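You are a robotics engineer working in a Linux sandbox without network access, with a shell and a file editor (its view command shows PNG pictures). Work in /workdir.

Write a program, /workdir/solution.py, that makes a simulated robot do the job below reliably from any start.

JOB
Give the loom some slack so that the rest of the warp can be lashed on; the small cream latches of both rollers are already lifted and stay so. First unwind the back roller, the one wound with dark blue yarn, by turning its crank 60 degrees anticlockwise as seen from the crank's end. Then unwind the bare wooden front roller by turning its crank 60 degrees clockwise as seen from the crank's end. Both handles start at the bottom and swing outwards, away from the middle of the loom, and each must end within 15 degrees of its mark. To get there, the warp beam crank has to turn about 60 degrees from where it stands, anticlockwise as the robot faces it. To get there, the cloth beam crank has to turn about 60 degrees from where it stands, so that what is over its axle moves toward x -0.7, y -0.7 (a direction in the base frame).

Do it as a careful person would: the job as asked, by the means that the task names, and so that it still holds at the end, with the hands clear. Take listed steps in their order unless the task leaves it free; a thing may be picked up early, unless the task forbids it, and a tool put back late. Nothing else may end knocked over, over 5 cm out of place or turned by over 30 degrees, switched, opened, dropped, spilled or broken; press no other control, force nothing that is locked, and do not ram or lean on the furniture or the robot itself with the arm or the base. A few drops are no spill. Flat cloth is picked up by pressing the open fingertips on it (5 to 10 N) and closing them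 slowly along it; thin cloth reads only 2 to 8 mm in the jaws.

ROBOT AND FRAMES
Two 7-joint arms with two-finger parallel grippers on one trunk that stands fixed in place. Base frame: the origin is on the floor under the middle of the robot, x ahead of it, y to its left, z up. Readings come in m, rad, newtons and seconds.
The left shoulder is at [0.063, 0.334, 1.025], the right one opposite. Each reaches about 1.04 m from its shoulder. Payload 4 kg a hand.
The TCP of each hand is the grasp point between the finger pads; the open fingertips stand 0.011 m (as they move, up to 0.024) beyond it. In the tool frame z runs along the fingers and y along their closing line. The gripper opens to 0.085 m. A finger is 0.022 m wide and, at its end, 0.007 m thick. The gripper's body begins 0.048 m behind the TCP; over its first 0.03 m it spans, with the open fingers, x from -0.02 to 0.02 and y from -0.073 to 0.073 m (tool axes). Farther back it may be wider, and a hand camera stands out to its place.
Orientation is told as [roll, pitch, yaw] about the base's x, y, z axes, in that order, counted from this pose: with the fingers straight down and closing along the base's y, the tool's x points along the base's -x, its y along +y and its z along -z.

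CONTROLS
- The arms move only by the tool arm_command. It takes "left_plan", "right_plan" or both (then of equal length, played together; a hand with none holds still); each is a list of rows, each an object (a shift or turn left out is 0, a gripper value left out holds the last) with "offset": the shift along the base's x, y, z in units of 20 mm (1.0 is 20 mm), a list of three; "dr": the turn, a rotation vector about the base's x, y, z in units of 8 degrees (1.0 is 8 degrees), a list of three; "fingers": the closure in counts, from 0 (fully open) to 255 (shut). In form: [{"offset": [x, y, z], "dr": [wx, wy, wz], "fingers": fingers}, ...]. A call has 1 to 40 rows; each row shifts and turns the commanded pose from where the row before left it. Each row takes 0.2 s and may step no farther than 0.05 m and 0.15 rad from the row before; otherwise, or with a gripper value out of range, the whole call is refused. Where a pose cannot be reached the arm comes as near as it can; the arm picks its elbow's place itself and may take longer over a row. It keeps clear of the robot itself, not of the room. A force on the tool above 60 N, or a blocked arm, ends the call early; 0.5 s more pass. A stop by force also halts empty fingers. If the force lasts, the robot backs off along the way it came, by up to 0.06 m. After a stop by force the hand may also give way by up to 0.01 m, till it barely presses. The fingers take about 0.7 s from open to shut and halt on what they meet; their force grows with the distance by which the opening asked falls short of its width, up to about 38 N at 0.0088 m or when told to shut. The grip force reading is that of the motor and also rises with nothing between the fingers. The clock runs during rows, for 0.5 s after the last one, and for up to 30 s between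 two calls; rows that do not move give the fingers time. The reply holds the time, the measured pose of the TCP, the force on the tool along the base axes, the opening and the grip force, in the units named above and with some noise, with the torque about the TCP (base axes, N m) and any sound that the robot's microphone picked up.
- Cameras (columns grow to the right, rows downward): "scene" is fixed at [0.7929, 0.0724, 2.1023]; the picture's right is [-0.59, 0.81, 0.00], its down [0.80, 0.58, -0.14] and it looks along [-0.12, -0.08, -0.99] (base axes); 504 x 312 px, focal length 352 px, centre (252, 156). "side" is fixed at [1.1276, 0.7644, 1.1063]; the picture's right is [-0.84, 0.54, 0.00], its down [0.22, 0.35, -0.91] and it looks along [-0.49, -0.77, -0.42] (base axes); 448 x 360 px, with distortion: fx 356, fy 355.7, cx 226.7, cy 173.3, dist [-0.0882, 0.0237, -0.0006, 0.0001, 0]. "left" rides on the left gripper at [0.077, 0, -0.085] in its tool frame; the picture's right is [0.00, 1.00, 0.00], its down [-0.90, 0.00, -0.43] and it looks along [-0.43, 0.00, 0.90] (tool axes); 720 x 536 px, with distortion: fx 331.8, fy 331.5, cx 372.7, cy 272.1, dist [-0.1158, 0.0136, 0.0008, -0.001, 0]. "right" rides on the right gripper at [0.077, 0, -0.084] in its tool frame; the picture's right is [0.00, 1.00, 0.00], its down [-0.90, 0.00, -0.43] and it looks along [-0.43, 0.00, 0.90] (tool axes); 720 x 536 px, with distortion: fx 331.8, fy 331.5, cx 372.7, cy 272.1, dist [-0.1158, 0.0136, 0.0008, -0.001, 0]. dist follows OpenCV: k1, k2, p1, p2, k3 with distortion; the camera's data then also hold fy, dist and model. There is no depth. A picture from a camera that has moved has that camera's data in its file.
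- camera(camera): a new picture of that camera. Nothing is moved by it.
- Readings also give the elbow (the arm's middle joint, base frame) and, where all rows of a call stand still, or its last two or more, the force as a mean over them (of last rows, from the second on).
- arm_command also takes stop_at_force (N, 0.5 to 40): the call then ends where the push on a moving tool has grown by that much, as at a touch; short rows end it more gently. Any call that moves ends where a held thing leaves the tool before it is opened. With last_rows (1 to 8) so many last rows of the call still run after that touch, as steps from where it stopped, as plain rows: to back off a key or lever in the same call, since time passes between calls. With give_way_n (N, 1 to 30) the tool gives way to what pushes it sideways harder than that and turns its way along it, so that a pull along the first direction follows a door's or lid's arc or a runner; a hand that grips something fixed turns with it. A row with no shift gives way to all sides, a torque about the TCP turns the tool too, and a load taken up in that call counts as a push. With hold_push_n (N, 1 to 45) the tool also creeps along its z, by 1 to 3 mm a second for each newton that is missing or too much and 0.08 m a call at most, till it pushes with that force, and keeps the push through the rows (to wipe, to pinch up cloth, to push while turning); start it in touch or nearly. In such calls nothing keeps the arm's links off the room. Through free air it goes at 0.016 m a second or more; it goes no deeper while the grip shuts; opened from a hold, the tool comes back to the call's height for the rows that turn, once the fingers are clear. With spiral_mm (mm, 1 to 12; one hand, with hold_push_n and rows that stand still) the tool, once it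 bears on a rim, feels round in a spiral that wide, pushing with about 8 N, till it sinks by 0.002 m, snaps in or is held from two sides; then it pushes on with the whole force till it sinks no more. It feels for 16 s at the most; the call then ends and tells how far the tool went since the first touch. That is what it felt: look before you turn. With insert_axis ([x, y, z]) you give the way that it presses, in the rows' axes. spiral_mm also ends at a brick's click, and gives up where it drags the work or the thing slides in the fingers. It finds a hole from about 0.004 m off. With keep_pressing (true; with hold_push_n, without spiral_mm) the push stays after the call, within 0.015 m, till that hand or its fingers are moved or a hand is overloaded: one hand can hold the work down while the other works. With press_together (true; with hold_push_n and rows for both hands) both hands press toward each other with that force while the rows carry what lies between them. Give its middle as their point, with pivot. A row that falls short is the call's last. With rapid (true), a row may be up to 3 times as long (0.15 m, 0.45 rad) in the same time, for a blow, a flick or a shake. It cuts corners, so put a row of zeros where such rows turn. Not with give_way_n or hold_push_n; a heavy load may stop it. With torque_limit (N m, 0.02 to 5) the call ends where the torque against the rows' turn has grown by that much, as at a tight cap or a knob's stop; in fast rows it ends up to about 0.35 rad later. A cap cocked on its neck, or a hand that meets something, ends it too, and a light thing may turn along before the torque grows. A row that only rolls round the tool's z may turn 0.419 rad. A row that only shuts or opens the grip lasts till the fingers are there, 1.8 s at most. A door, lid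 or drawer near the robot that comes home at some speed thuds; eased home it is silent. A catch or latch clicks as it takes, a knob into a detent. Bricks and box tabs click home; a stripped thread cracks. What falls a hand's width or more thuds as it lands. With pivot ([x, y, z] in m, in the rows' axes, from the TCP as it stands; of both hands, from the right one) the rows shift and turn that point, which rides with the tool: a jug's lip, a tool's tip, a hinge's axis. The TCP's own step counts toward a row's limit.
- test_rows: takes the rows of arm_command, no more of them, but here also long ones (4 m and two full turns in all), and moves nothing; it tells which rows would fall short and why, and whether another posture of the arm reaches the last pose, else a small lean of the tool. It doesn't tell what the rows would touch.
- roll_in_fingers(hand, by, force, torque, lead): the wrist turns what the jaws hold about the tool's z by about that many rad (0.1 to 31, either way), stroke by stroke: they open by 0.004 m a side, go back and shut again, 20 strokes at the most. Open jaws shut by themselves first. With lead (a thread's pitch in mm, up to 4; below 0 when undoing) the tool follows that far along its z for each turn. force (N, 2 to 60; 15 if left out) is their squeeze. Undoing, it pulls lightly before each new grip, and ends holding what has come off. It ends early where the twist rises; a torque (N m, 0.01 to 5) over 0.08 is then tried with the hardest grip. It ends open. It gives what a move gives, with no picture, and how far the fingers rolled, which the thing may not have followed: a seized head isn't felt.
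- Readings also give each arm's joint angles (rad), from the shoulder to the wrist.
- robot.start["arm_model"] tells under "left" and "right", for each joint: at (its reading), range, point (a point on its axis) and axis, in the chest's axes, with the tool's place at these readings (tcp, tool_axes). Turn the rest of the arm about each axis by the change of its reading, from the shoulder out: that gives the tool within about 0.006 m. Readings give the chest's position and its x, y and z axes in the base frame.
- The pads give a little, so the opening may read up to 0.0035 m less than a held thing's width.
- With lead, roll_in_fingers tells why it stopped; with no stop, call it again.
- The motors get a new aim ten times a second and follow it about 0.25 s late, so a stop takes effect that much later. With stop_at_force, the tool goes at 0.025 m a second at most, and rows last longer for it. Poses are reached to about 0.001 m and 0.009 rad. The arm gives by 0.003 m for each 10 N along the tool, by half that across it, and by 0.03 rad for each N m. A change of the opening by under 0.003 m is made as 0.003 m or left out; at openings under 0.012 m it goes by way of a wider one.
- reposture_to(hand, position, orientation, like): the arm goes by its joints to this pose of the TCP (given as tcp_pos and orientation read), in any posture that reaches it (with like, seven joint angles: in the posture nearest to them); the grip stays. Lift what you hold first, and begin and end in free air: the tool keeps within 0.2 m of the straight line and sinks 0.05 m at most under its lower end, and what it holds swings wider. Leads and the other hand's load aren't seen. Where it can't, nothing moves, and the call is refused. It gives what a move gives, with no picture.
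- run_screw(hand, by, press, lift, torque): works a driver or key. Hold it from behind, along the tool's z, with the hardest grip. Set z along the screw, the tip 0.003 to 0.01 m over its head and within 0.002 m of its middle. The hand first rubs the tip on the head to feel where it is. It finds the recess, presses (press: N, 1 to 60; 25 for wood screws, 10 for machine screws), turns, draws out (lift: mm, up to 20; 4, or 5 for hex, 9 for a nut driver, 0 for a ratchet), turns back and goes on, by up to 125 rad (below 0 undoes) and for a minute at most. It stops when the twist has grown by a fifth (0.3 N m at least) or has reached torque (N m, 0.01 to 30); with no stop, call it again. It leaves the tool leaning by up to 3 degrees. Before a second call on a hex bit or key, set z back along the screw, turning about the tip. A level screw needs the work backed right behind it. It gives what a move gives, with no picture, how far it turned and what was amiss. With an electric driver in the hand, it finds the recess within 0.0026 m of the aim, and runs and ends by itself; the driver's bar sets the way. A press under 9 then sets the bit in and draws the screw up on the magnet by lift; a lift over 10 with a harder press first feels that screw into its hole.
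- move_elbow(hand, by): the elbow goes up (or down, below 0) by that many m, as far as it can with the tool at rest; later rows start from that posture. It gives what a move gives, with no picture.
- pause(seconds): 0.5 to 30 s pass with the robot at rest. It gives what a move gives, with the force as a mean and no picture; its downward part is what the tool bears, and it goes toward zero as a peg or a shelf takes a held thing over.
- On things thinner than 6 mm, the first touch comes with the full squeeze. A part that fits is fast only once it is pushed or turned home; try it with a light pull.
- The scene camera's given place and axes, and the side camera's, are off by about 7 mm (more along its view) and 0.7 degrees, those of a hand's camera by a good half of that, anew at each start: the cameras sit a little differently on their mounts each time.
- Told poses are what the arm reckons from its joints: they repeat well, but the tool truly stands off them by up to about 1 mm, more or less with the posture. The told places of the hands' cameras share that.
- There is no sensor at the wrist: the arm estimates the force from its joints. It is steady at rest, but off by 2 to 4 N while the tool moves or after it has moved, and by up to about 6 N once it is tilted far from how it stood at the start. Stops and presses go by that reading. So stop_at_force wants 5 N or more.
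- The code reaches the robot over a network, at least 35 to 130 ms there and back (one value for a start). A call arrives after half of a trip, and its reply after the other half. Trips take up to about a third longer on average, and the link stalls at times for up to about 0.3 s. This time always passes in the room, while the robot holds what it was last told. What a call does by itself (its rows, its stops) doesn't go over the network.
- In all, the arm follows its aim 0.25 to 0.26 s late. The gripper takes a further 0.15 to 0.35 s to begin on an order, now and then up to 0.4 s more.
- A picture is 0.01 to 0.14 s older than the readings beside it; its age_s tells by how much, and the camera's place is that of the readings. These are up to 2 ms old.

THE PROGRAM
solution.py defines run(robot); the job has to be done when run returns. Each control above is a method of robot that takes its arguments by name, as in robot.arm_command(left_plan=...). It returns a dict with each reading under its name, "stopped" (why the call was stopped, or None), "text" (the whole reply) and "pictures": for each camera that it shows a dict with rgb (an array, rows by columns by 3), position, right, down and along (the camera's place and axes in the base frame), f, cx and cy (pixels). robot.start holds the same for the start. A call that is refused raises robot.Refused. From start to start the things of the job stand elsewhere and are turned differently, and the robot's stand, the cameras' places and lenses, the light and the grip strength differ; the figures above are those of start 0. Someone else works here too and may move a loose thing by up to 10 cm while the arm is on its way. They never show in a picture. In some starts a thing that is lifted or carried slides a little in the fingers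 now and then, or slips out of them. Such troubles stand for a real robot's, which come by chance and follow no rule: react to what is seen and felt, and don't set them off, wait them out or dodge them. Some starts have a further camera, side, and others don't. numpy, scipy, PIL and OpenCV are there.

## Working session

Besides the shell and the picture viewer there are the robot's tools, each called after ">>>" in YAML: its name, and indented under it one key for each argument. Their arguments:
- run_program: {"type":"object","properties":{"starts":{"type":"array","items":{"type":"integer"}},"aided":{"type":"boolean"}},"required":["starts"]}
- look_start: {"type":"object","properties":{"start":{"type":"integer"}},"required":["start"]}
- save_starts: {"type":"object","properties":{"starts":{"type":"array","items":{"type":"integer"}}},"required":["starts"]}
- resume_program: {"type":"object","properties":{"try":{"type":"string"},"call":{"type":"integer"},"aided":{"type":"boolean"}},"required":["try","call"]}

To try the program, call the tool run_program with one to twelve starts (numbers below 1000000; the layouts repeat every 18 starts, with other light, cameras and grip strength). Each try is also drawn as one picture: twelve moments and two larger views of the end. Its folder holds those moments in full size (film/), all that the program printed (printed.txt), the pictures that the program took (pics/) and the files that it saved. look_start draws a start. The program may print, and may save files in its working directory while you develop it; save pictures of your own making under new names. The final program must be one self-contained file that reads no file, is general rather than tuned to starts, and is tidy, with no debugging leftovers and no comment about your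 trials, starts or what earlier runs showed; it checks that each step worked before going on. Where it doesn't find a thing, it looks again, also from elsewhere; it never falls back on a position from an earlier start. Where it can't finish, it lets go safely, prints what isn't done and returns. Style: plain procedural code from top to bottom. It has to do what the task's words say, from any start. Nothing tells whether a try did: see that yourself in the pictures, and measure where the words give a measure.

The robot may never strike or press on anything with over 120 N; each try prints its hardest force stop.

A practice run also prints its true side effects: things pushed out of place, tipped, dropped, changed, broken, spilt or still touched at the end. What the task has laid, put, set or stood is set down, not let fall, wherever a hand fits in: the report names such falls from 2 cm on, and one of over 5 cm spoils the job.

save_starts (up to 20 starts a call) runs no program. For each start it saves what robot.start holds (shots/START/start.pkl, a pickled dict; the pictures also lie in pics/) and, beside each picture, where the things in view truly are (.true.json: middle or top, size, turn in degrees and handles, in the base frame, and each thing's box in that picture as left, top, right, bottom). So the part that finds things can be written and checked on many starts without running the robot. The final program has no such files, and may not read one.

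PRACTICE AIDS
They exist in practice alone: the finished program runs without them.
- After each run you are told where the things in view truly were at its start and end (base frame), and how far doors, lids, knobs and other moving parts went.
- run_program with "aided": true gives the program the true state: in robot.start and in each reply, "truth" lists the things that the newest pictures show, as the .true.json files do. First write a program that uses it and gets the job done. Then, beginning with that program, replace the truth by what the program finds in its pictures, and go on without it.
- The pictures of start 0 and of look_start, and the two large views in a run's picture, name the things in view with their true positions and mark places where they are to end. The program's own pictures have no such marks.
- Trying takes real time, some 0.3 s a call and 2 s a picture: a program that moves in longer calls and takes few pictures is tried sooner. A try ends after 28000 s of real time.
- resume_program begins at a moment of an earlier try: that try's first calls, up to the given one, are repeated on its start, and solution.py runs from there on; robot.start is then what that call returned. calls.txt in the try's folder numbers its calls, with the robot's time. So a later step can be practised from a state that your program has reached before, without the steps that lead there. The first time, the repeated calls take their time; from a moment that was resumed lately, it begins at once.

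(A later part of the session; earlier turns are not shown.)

View /workdir/m0.png

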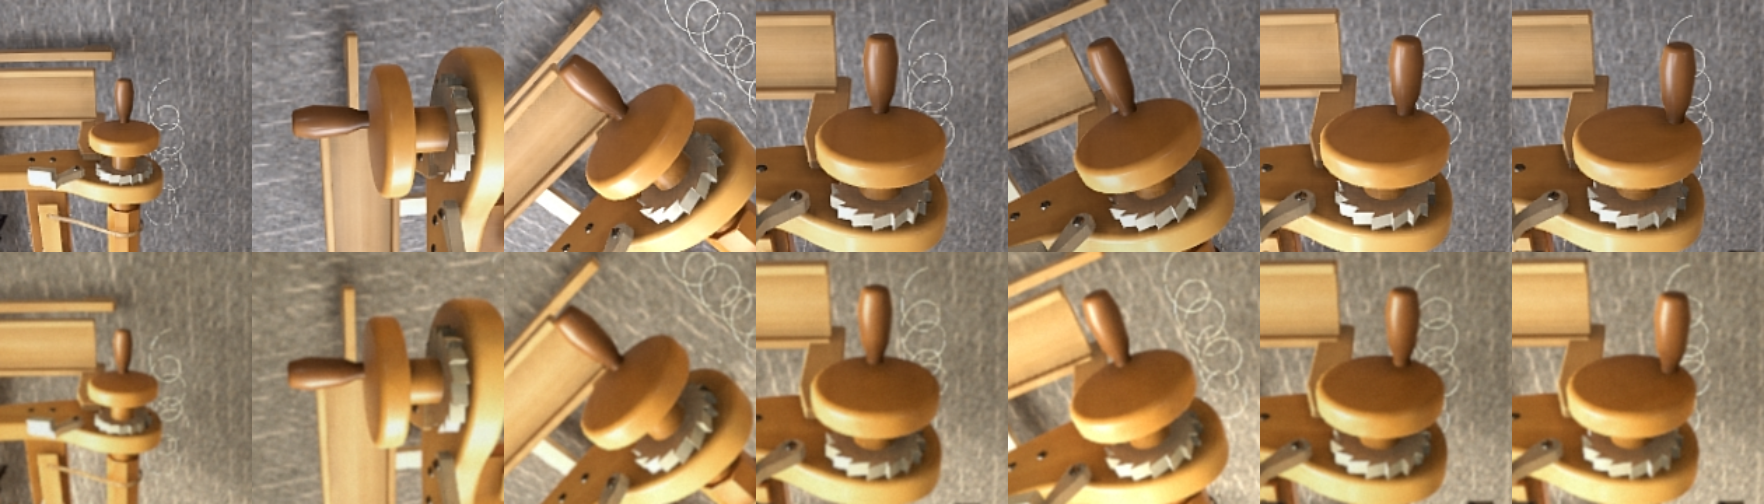

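>>> run_program:
  starts: [360000,360010,360011,360013,360014,360015,360001,360003,360005,360002]

```text
start 360000: the program ran to its end; ended at 113 s after 63 calls; force stops 0; side effects: none; picture: runs/012_start360000/film.png
truly, at the start (base frame, m): warp beam crank middle [0.682, -0.435, 0.775], turned to -0.0 degrees (shut 0.0, open 360.0); cloth beam crank middle [1.083, -0.009, 0.665], turned to -0.0 degrees (shut 0.0, open 360.0); warp beam pawl middle [0.483, -0.14, 0.797], turned to 100.0 degrees (shut 0.0, open 100.0); cone of yarn middle [0.514, 0.271, 0.805], turned -65.0 degrees; cone of yarn middle [0.408, 0.363, 0.805], turned -65.0 degrees; warp bundle middle [0.673, -0.12, 0.744]; warp bundle middle [0.69, -0.142, 0.74]; warp stick middle [0.439, 0.521, 0.721], turned 136.0 degrees; warp stick middle [0.479, 0.569, 0.721], turned 135.0 degrees; warp stick middle [0.453, 0.552, 0.721], turned 135.0 degrees; warp stick middle [0.505, 0.587, 0.721], turned 135.0 degrees; warp bundle middle [0.71, -0.161, 0.731]; reel of cord middle [0.337, 0.476, 0.77], turned 135.0 degrees; pick-up stick middle [0.547, 0.623, 0.722], turned 133.0 degrees; marker thread middle [0.693, -0.075, 0.678]; threading hook middle [0.736, 0.551, 0.724], turned 147.0 degrees
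truly, at the end (base frame, m): warp beam crank middle [0.682, -0.435, 0.775], turned to -60.3 degrees (shut 0.0, open 360.0); cloth beam crank middle [1.083, -0.008, 0.665], turned to -58.2 degrees (shut 0.0, open 360.0); cone of yarn middle [0.408, 0.363, 0.805], turned -65.0 degrees; reel of cord middle [0.337, 0.476, 0.77], turned 135.0 degrees; cone of yarn middle [0.514, 0.271, 0.805], turned -65.0 degrees; tape measure middle [0.253, 0.547, 0.753], turned 160.0 degrees; warp stick middle [0.439, 0.521, 0.721], turned 136.0 degrees; warp beam pawl middle [0.483, -0.14, 0.797], turned to 100.0 degrees (shut 0.0, open 100.0); warp stick middle [0.453, 0.552, 0.721], turned 135.0 degrees; warp stick middle [0.479, 0.569, 0.721], turned 135.0 degrees; warp stick middle [0.505, 0.587, 0.721], turned 135.0 degrees
truly, parts that move: warp beam crank turns from 0 (shut) to 360 (open) degrees: -0 at the start, -60.3 to -0 on the way, -60.3 at the end; cloth beam crank turns from 0 (shut) to 360 (open) degrees: -0 at the start, -58.2 to 1.7 on the way, -58.2 at the end; warp beam pawl turns from 0 (shut) to 100 (open) degrees: 100 at the start, 100 to 100 on the way, 100 at the end; cloth beam pawl turns from 0 (shut) to 100 (open) degrees: 100 at the start, 100 to 100 on the way, 100 at the end
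The back roller is unwound by 60 degrees.
The front roller is unwound by 58 degrees.

start 360010: the program ran to its end; ended at 109 s after 63 calls; force stops 0; side effects: none; picture: runs/012_start360010/film.png
truly, at the start (base frame, m): warp beam crank middle [0.682, -0.435, 0.775], turned to -0.0 degrees (shut 0.0, open 360.0); cloth beam crank middle [1.083, -0.009, 0.665], turned to -0.0 degrees (shut 0.0, open 360.0); warp beam pawl middle [0.483, -0.14, 0.797], turned to 100.0 degrees (shut 0.0, open 100.0); cone of yarn middle [0.413, 0.358, 0.805], turned -65.0 degrees; cone of yarn middle [0.519, 0.266, 0.805], turned -65.0 degrees; reel of cord middle [0.342, 0.471, 0.77], turned 135.0 degrees; warp bundle middle [0.673, -0.12, 0.744]; warp stick middle [0.444, 0.516, 0.721], turned 136.0 degrees; warp bundle middle [0.69, -0.142, 0.74]; warp stick middle [0.457, 0.547, 0.721], turned 135.0 degrees; warp stick middle [0.484, 0.564, 0.721], turned 135.0 degrees; warp bundle middle [0.71, -0.161, 0.731]; warp stick middle [0.51, 0.582, 0.721], turned 136.0 degrees; warp bundle middle [0.709, -0.202, 0.714]; pick-up stick middle [0.552, 0.618, 0.722], turned 133.0 degrees; warp bundle middle [0.731, -0.223, 0.712]
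truly, at the end (base frame, m): warp beam crank middle [0.682, -0.435, 0.775], turned to -60.7 degrees (shut 0.0, open 360.0); cloth beam crank middle [1.083, -0.008, 0.665], turned to -61.7 degrees (shut 0.0, open 360.0); cone of yarn middle [0.413, 0.358, 0.805], turned -65.0 degrees; reel of cord middle [0.342, 0.471, 0.77], turned 135.0 degrees; cone of yarn middle [0.519, 0.266, 0.805], turned -65.0 degrees; tape measure middle [0.258, 0.542, 0.753], turned 160.0 degrees; warp stick middle [0.444, 0.516, 0.721], turned 136.0 degrees; warp beam pawl middle [0.483, -0.14, 0.797], turned to 100.0 degrees (shut 0.0, open 100.0); warp stick middle [0.457, 0.547, 0.721], turned 135.0 degrees; warp stick middle [0.484, 0.564, 0.721], turned 135.0 degrees; warp stick middle [0.51, 0.582, 0.721], turned 136.0 degrees
truly, parts that move: warp beam crank turns from 0 (shut) to 360 (open) degrees: -0 at the start, -60.8 to 0.1 on the way, -60.7 at the end; cloth beam crank turns from 0 (shut) to 360 (open) degrees: -0 at the start, -61.7 to -0 on the way, -61.7 at the end; warp beam pawl turns from 0 (shut) to 100 (open) degrees: 100 at the start, 100 to 100 on the way, 100 at the end; cloth beam pawl turns from 0 (shut) to 100 (open) degrees: 100 at the start, 100 to 100 on the way, 100 at the end
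The back roller is unwound by 60 degrees.
The front roller is unwound by 62 degrees.

start 360011: the program ran to its end; ended at 109 s after 63 calls; force stops 0; side effects: none; picture: runs/012_start360011/film.png
truly, at the start (base frame, m): warp beam crank middle [0.682, -0.435, 0.775], turned to -0.0 degrees (shut 0.0, open 360.0); cloth beam crank middle [1.083, -0.009, 0.665], turned to -0.0 degrees (shut 0.0, open 360.0); warp beam pawl middle [0.483, -0.14, 0.797], turned to 100.0 degrees (shut 0.0, open 100.0); cone of yarn middle [0.414, 0.357, 0.805], turned -65.0 degrees; cone of yarn middle [0.52, 0.265, 0.805], turned -65.0 degrees; reel of cord middle [0.343, 0.47, 0.77], turned 135.0 degrees; warp bundle middle [0.673, -0.12, 0.744]; warp bundle middle [0.69, -0.142, 0.74]; warp stick middle [0.445, 0.515, 0.721], turned 136.0 degrees; warp bundle middle [0.71, -0.161, 0.731]; warp stick middle [0.458, 0.546, 0.721], turned 135.0 degrees; warp stick middle [0.484, 0.564, 0.721], turned 135.0 degrees; warp bundle middle [0.709, -0.202, 0.714]; warp stick middle [0.511, 0.581, 0.721], turned 136.0 degrees; warp bundle middle [0.731, -0.223, 0.712]; marker thread middle [0.693, -0.075, 0.678]
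truly, at the end (base frame, m): warp beam crank middle [0.682, -0.435, 0.775], turned to -60.4 degrees (shut 0.0, open 360.0); cloth beam crank middle [1.083, -0.008, 0.665], turned to -58.4 degrees (shut 0.0, open 360.0); cone of yarn middle [0.414, 0.357, 0.805], turned -65.0 degrees; reel of cord middle [0.343, 0.47, 0.77], turned 135.0 degrees; cone of yarn middle [0.52, 0.265, 0.805], turned -65.0 degrees; tape measure middle [0.258, 0.541, 0.753], turned 160.0 degrees; warp stick middle [0.445, 0.515, 0.721], turned 136.0 degrees; warp beam pawl middle [0.483, -0.14, 0.797], turned to 100.0 degrees (shut 0.0, open 100.0); warp stick middle [0.458, 0.546, 0.721], turned 135.0 degrees; warp stick middle [0.484, 0.564, 0.721], turned 135.0 degrees; warp stick middle [0.511, 0.581, 0.721], turned 136.0 degrees
truly, parts that move: warp beam crank turns from 0 (shut) to 360 (open) degrees: -0 at the start, -60.4 to 0.1 on the way, -60.4 at the end; cloth beam crank turns from 0 (shut) to 360 (open) degrees: -0 at the start, -58.4 to -0 on the way, -58.4 at the end; warp beam pawl turns from 0 (shut) to 100 (open) degrees: 100 at the start, 100 to 100 on the way, 100 at the end; cloth beam pawl turns from 0 (shut) to 100 (open) degrees: 100 at the start, 100 to 100 on the way, 100 at the end
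The back roller is unwound by 61 degrees.
The front roller is unwound by 58 degrees.

start 360013: the program ran to its end; ended at 113 s after 63 calls; force stops 0; side effects: none; picture: runs/012_start360013/film.png
truly, at the start (base frame, m): warp beam crank middle [0.682, -0.435, 0.775], turned to -0.0 degrees (shut 0.0, open 360.0); cloth beam crank middle [1.083, -0.009, 0.665], turned to -0.0 degrees (shut 0.0, open 360.0); warp beam pawl middle [0.483, -0.14, 0.797], turned to 100.0 degrees (shut 0.0, open 100.0); warp bundle middle [0.673, -0.12, 0.744]; cone of yarn middle [0.462, 0.323, 0.805], turned -65.0 degrees; warp bundle middle [0.69, -0.142, 0.74]; warp bundle middle [0.71, -0.161, 0.731]; marker thread middle [0.693, -0.075, 0.678]; warp bundle middle [0.709, -0.202, 0.714]; threading hook middle [0.684, 0.603, 0.724], turned 147.0 degrees; marker thread middle [0.647, -0.114, 0.625]; warp bundle middle [0.731, -0.223, 0.712]; cone of yarn middle [0.356, 0.415, 0.805], turned -65.0 degrees; warp bundle middle [0.752, -0.244, 0.713]; warp bundle middle [0.773, -0.266, 0.714]; cloth beam pawl middle [0.802, 0.178, 0.687], turned to 100.0 degrees (shut 0.0, open 100.0)
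truly, at the end (base frame, m): warp beam crank middle [0.682, -0.435, 0.775], turned to -60.6 degrees (shut 0.0, open 360.0); cloth beam crank middle [1.083, -0.008, 0.665], turned to -61.6 degrees (shut 0.0, open 360.0); cone of yarn middle [0.356, 0.415, 0.805], turned -65.0 degrees; cone of yarn middle [0.462, 0.323, 0.805], turned -65.0 degrees; reel of cord middle [0.285, 0.528, 0.77], turned 135.0 degrees; warp beam pawl middle [0.483, -0.14, 0.797], turned to 100.0 degrees (shut 0.0, open 100.0); warp stick middle [0.387, 0.573, 0.721], turned 136.0 degrees; tape measure middle [0.2, 0.599, 0.753], turned 160.0 degrees; warp stick middle [0.4, 0.604, 0.721], turned 135.0 degrees; warp stick middle [0.426, 0.622, 0.721], turned 135.0 degrees; warp stick middle [0.453, 0.639, 0.721], turned 135.0 degrees
truly, parts that move: warp beam crank turns from 0 (shut) to 360 (open) degrees: -0 at the start, -60.6 to -0 on the way, -60.6 at the end; cloth beam crank turns from 0 (shut) to 360 (open) degrees: -0 at the start, -61.6 to 0.6 on the way, -61.6 at the end; warp beam pawl turns from 0 (shut) to 100 (open) degrees: 100 at the start, 100 to 100 on the way, 100 at the end; cloth beam pawl turns from 0 (shut) to 100 (open) degrees: 100 at the start, 100 to 100 on the way, 100 at the end
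The back roller is unwound by 60 degrees.
The front roller is unwound by 61 degrees.

start 360014: the program ran to its end; ended at 114 s after 63 calls; force stops 0; side effects: none; picture: runs/012_start360014/film.png
truly, at the start (base frame, m): warp beam crank middle [0.682, -0.435, 0.775], turned to -0.0 degrees (shut 0.0, open 360.0); cloth beam crank middle [1.083, -0.009, 0.665], turned to -0.0 degrees (shut 0.0, open 360.0); warp beam pawl middle [0.483, -0.14, 0.797], turned to 100.0 degrees (shut 0.0, open 100.0); cone of yarn middle [0.502, 0.283, 0.805], turned -65.0 degrees; warp bundle middle [0.673, -0.12, 0.744]; cone of yarn middle [0.396, 0.375, 0.805], turned -65.0 degrees; warp bundle middle [0.69, -0.142, 0.74]; warp bundle middle [0.71, -0.161, 0.731]; warp bundle middle [0.709, -0.202, 0.714]; warp bundle middle [0.731, -0.223, 0.712]; marker thread middle [0.693, -0.075, 0.678]; warp bundle middle [0.752, -0.244, 0.713]; warp stick middle [0.427, 0.533, 0.721], turned 136.0 degrees; marker thread middle [0.647, -0.114, 0.625]; warp bundle middle [0.773, -0.266, 0.714]; threading hook middle [0.724, 0.563, 0.724], turned 147.0 degrees
truly, at the end (base frame, m): warp beam crank middle [0.682, -0.435, 0.775], turned to -60.9 degrees (shut 0.0, open 360.0); cloth beam crank middle [1.083, -0.008, 0.665], turned to -59.1 degrees (shut 0.0, open 360.0); cone of yarn middle [0.396, 0.375, 0.805], turned -65.0 degrees; reel of cord middle [0.325, 0.488, 0.77], turned 135.0 degrees; cone of yarn middle [0.502, 0.283, 0.805], turned -65.0 degrees; tape measure middle [0.241, 0.559, 0.753], turned 160.0 degrees; warp stick middle [0.427, 0.533, 0.721], turned 136.0 degrees; warp beam pawl middle [0.483, -0.14, 0.797], turned to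 100.0 degrees (shut 0.0, open 100.0); warp stick middle [0.441, 0.564, 0.721], turned 135.0 degrees; warp stick middle [0.467, 0.581, 0.721], turned 135.0 degrees; warp stick middle [0.493, 0.599, 0.721], turned 135.0 degrees
truly, parts that move: warp beam crank turns from 0 (shut) to 360 (open) degrees: -0 at the start, -60.9 to -0 on the way, -60.9 at the end; cloth beam crank turns from 0 (shut) to 360 (open) degrees: -0 at the start, -59.1 to 1 on the way, -59.1 at the end; warp beam pawl turns from 0 (shut) to 100 (open) degrees: 100 at the start, 100 to 100 on the way, 100 at the end; cloth beam pawl turns from 0 (shut) to 100 (open) degrees: 100 at the start, 100 to 100 on the way, 100 at the end
The back roller is unwound by 61 degrees.
The front roller is unwound by 59 degrees.

start 360015: the program ran to its end; ended at 119 s after 63 calls; force stops 0; side effects: none; picture: runs/012_start360015/film.png
truly, at the start (base frame, m): warp beam crank middle [0.682, -0.435, 0.775], turned to -0.0 degrees (shut 0.0, open 360.0); cloth beam crank middle [1.083, -0.009, 0.665], turned to -0.0 degrees (shut 0.0, open 360.0); warp beam pawl middle [0.483, -0.14, 0.797], turned to 100.0 degrees (shut 0.0, open 100.0); cone of yarn middle [0.453, 0.332, 0.805], turned -65.0 degrees; warp bundle middle [0.673, -0.12, 0.744]; warp bundle middle [0.69, -0.142, 0.74]; warp bundle middle [0.71, -0.161, 0.731]; cone of yarn middle [0.347, 0.424, 0.805], turned -65.0 degrees; warp bundle middle [0.709, -0.202, 0.714]; marker thread middle [0.693, -0.075, 0.678]; warp bundle middle [0.731, -0.223, 0.712]; marker thread middle [0.647, -0.114, 0.625]; warp bundle middle [0.752, -0.244, 0.713]; warp bundle middle [0.773, -0.266, 0.714]; warp bundle middle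 [0.797, -0.284, 0.706]; rear heddle middle [0.837, -0.295, 0.753], turned 135.0 degrees
truly, at the end (base frame, m): warp beam crank middle [0.682, -0.435, 0.775], turned to -60.0 degrees (shut 0.0, open 360.0); cloth beam crank middle [1.083, -0.008, 0.665], turned to -58.5 degrees (shut 0.0, open 360.0); cone of yarn middle [0.347, 0.424, 0.805], turned -65.0 degrees; cone of yarn middle [0.453, 0.332, 0.805], turned -65.0 degrees; reel of cord middle [0.276, 0.537, 0.77], turned 135.0 degrees; warp beam pawl middle [0.483, -0.14, 0.797], turned to 100.0 degrees (shut 0.0, open 100.0); warp stick middle [0.378, 0.582, 0.721], turned 136.0 degrees; warp stick middle [0.392, 0.612, 0.721], turned 135.0 degrees; tape measure middle [0.192, 0.608, 0.753], turned 160.0 degrees; warp stick middle [0.418, 0.63, 0.721], turned 135.0 degrees; warp stick middle [0.444, 0.648, 0.721], turned 136.0 degrees
truly, parts that move: warp beam crank turns from 0 (shut) to 360 (open) degrees: -0 at the start, -60.1 to -0 on the way, -60 at the end; cloth beam crank turns from 0 (shut) to 360 (open) degrees: -0 at the start, -58.5 to 2.1 on the way, -58.5 at the end; warp beam pawl turns from 0 (shut) to 100 (open) degrees: 100 at the start, 100 to 100 on the way, 100 at the end; cloth beam pawl turns from 0 (shut) to 100 (open) degrees: 100 at the start, 100 to 100 on the way, 100 at the end
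The back roller is unwound by 61 degrees.
The front roller is unwound by 58 degrees.

start 360001: the program ran to its end; ended at 117 s after 64 calls; force stops 0; side effects: none; picture: runs/012_start360001/film.png
truly, at the start (base frame, m): warp beam crank middle [0.84, 0.175, 0.775], turned to -0.0 degrees (shut 0.0, open 360.0); cloth beam crank middle [0.822, 0.76, 0.665], turned to -0.0 degrees (shut 0.0, open 360.0); warp beam pawl middle [0.491, 0.242, 0.797], turned to 100.0 degrees (shut 0.0, open 100.0); warp bundle middle [0.611, 0.391, 0.744]; warp bundle middle [0.638, 0.387, 0.74]; marker thread middle [0.593, 0.437, 0.678]; warp bundle middle [0.665, 0.388, 0.731]; cone of yarn middle [0.21, 0.555, 0.805], turned -20.0 degrees; cloth beam pawl middle [0.491, 0.692, 0.687], turned to 100.0 degrees (shut 0.0, open 100.0); warp bundle middle [0.694, 0.358, 0.714]; apron tie middle [0.56, 0.738, 0.666]; knot tail middle [0.622, 0.599, 0.626]; warp bundle middle [0.725, 0.359, 0.712]; knot tail middle [0.645, 0.591, 0.628]; marker thread middle [0.588, 0.376, 0.625]; warp bundle middle [0.754, 0.359, 0.713]
truly, at the end (base frame, m): warp beam crank middle [0.84, 0.175, 0.775], turned to -60.4 degrees (shut 0.0, open 360.0); cloth beam crank middle [0.822, 0.76, 0.665], turned to -59.6 degrees (shut 0.0, open 360.0); warp beam pawl middle [0.491, 0.242, 0.797], turned to 100.0 degrees (shut 0.0, open 100.0); cone of yarn middle [0.21, 0.555, 0.805], turned -20.0 degrees; cone of yarn middle [0.07, 0.545, 0.805], turned -20.0 degrees; warp bundle middle [0.61, 0.404, 0.722]
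truly, parts that move: warp beam crank turns from 0 (shut) to 360 (open) degrees: -0 at the start, -60.4 to 1.2 on the way, -60.4 at the end; cloth beam crank turns from 0 (shut) to 360 (open) degrees: -0 at the start, -59.6 to 0.1 on the way, -59.6 at the end; warp beam pawl turns from 0 (shut) to 100 (open) degrees: 100 at the start, 100 to 100 on the way, 100 at the end; cloth beam pawl turns from 0 (shut) to 100 (open) degrees: 100 at the start, 100 to 100 on the way, 100 at the end
The back roller is unwound by 61 degrees.
The front roller is unwound by 59 degrees.

start 360003: the program ran to its end; ended at 118 s after 64 calls; force stops 0; side effects: none; picture: runs/012_start360003/film.png
truly, at the start (base frame, m): warp beam crank middle [0.79, 0.225, 0.775], turned to -0.0 degrees (shut 0.0, open 360.0); cloth beam crank middle [0.772, 0.81, 0.665], turned to -0.0 degrees (shut 0.0, open 360.0); warp beam pawl middle [0.441, 0.292, 0.797], turned to 100.0 degrees (shut 0.0, open 100.0); warp bundle middle [0.561, 0.441, 0.744]; cone of yarn middle [0.085, 0.605, 0.805], turned -20.0 degrees; warp bundle middle [0.588, 0.437, 0.74]; warp bundle middle [0.615, 0.438, 0.731]; cloth beam pawl middle [0.441, 0.742, 0.687], turned to 100.0 degrees (shut 0.0, open 100.0); warp bundle middle [0.644, 0.408, 0.714]; warp bundle middle [0.675, 0.409, 0.712]; cone of yarn middle [-0.055, 0.595, 0.805], turned -20.0 degrees; knot tail middle [0.572, 0.649, 0.626]; knot tail middle [0.595, 0.641, 0.628]; warp bundle middle [0.704, 0.409, 0.713]
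truly, at the end (base frame, m): warp beam crank middle [0.79, 0.225, 0.775], turned to -60.3 degrees (shut 0.0, open 360.0); cloth beam crank middle [0.772, 0.81, 0.665], turned to -60.4 degrees (shut 0.0, open 360.0); warp beam pawl middle [0.441, 0.292, 0.797], turned to 100.0 degrees (shut 0.0, open 100.0); warp bundle middle [0.56, 0.451, 0.72]; warp bundle middle [0.587, 0.449, 0.72]; cone of yarn middle [0.085, 0.605, 0.805], turned -20.0 degrees
truly, parts that move: warp beam crank turns from 0 (shut) to 360 (open) degrees: -0 at the start, -60.3 to -0 on the way, -60.3 at the end; cloth beam crank turns from 0 (shut) to 360 (open) degrees: -0 at the start, -60.4 to 0.2 on the way, -60.4 at the end; warp beam pawl turns from 0 (shut) to 100 (open) degrees: 100 at the start, 100 to 100 on the way, 100 at the end; cloth beam pawl turns from 0 (shut) to 100 (open) degrees: 100 at the start, 100 to 100 on the way, 100 at the end
The back roller is unwound by 61 degrees.
The front roller is unwound by 60 degrees.

start 360005: the program ran to its end; ended at 121 s after 64 calls; force stops 0; side effects: none; picture: runs/012_start360005/film.png
truly, at the start (base frame, m): warp beam crank middle [0.84, 0.175, 0.775], turned to -0.0 degrees (shut 0.0, open 360.0); cloth beam crank middle [0.822, 0.76, 0.665], turned to -0.0 degrees (shut 0.0, open 360.0); cloth beam pawl middle [0.491, 0.692, 0.687], turned to 100.0 degrees (shut 0.0, open 100.0); cone of yarn middle [0.138, 0.555, 0.805], turned -20.0 degrees; warp bundle middle [0.611, 0.391, 0.744]; apron tie middle [0.56, 0.738, 0.666]; marker thread middle [0.593, 0.437, 0.678]; warp bundle middle [0.638, 0.387, 0.74]; warp beam pawl middle [0.491, 0.242, 0.797], turned to 100.0 degrees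 (shut 0.0, open 100.0); knot tail middle [0.622, 0.599, 0.626]; warp bundle middle [0.665, 0.388, 0.731]; knot tail middle [0.645, 0.591, 0.628]; cone of yarn middle [-0.002, 0.545, 0.805], turned -20.0 degrees
truly, at the end (base frame, m): warp beam crank middle [0.84, 0.175, 0.775], turned to -60.3 degrees (shut 0.0, open 360.0); cloth beam crank middle [0.822, 0.76, 0.665], turned to -60.3 degrees (shut 0.0, open 360.0); warp beam pawl middle [0.491, 0.242, 0.797], turned to 100.0 degrees (shut 0.0, open 100.0); cone of yarn middle [0.138, 0.555, 0.805], turned -20.0 degrees; warp bundle middle [0.61, 0.401, 0.72]
truly, parts that move: warp beam crank turns from 0 (shut) to 360 (open) degrees: -0 at the start, -60.3 to -0 on the way, -60.3 at the end; cloth beam crank turns from 0 (shut) to 360 (open) degrees: -0 at the start, -60.3 to -0 on the way, -60.3 at the end; cloth beam pawl turns from 0 (shut) to 100 (open) degrees: 100 at the start, 100 to 100 on the way, 100 at the end; warp beam pawl turns from 0 (shut) to 100 (open) degrees: 100 at the start, 100 to 100 on the way, 100 at the end
The back roller is unwound by 60 degrees.
The front roller is unwound by 59 degrees.

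start 360002: the program ran to its end; ended at 112 s after 63 calls; force stops 0; side effects: none; picture: runs/012_start360002/film.png
truly, at the start (base frame, m): warp beam crank middle [0.541, -0.293, 0.775], turned to -0.0 degrees (shut 0.0, open 360.0); cloth beam crank middle [0.942, 0.133, 0.665], turned to -0.0 degrees (shut 0.0, open 360.0); warp beam pawl middle [0.342, 0.001, 0.797], turned to 100.0 degrees (shut 0.0, open 100.0); warp bundle middle [0.532, 0.021, 0.744]; warp bundle middle [0.549, 0.0, 0.74]; warp bundle middle [0.568, -0.019, 0.731]; cone of yarn middle [0.352, 0.433, 0.805], turned -65.0 degrees; warp bundle middle [0.567, -0.06, 0.714]; marker thread middle [0.552, 0.067, 0.678]; threading hook middle [0.574, 0.713, 0.724], turned 147.0 degrees; warp bundle middle [0.59, -0.082, 0.712]; marker thread middle [0.505, 0.027, 0.625]; cone of yarn middle [0.246, 0.525, 0.805], turned -65.0 degrees; warp bundle middle [0.61, -0.103, 0.713]; warp bundle middle [0.631, -0.125, 0.714]; pick-up stick middle [0.385, 0.785, 0.722], turned 133.0 degrees
truly, at the end (base frame, m): warp beam crank middle [0.541, -0.293, 0.775], turned to -60.1 degrees (shut 0.0, open 360.0); cloth beam crank middle [0.942, 0.133, 0.665], turned to -59.5 degrees (shut 0.0, open 360.0); cone of yarn middle [0.352, 0.433, 0.805], turned -65.0 degrees; cone of yarn middle [0.246, 0.525, 0.805], turned -65.0 degrees; reel of cord middle [0.175, 0.638, 0.77], turned 135.0 degrees
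truly, parts that move: warp beam crank turns from 0 (shut) to 360 (open) degrees: -0 at the start, -60.2 to -0 on the way, -60.1 at the end; cloth beam crank turns from 0 (shut) to 360 (open) degrees: -0 at the start, -59.5 to 0.2 on the way, -59.5 at the end; warp beam pawl turns from 0 (shut) to 100 (open) degrees: 100 at the start, 100 to 100 on the way, 100 at the end; cloth beam pawl turns from 0 (shut) to 100 (open) degrees: 100 at the start, 100 to 100 on the way, 100 at the end
The back roller is unwound by 60 degrees.
The front roller is unwound by 59 degrees.
```

```bash
cd /workdir && cmp solution.py runs/012_start360002/solution.py && cmp solution.py runs/011_start180001/solution.py && echo identical; grep -n -i "truth\|open(\|pickle\|debug\|LOG\b" solution.py | grep -v "np.log"
```

```text
identical
```

View /workdir/runs/012_start360001/film.png

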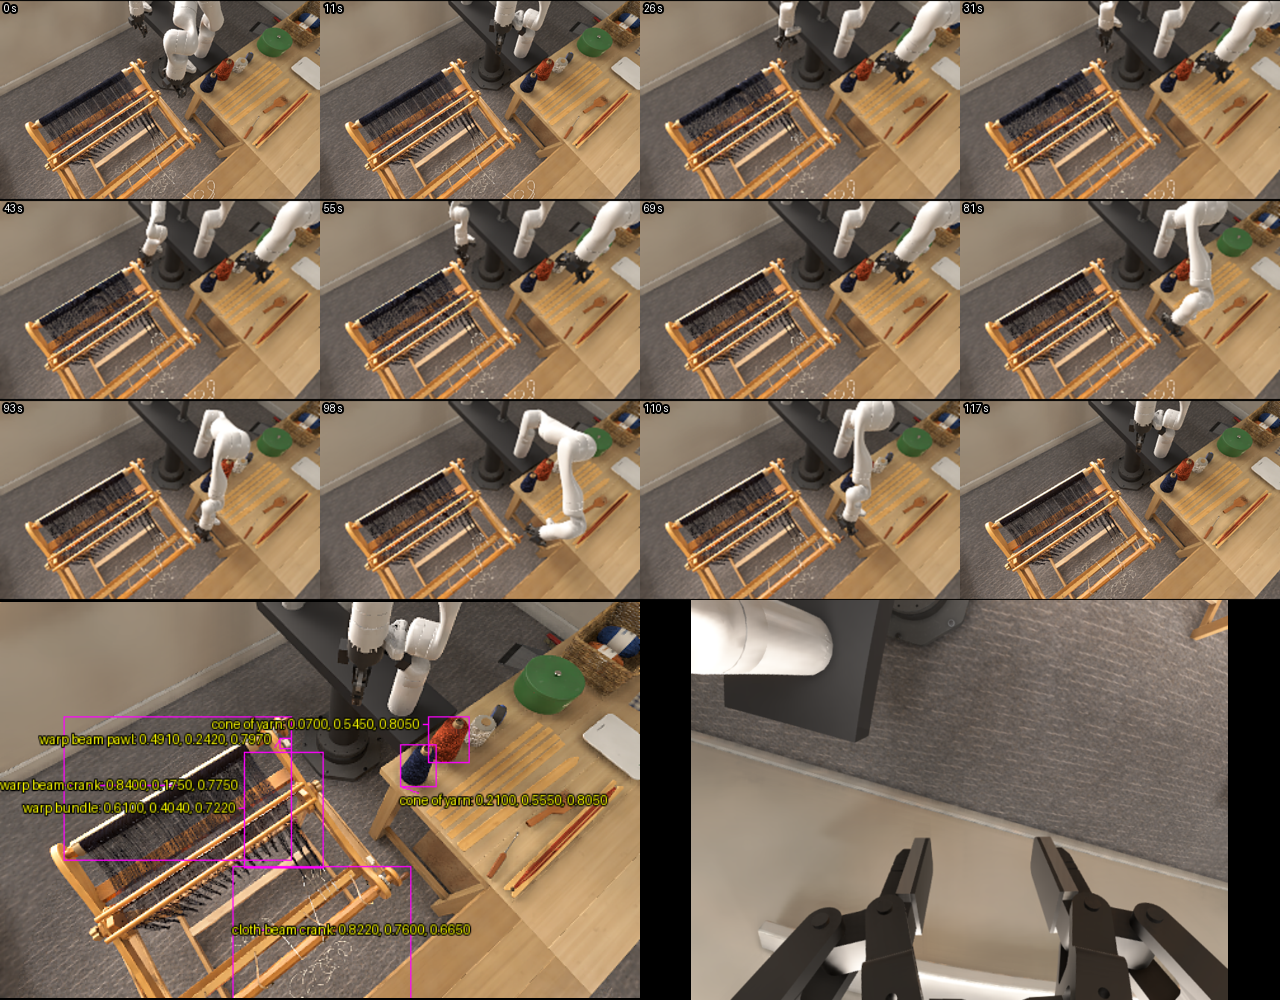

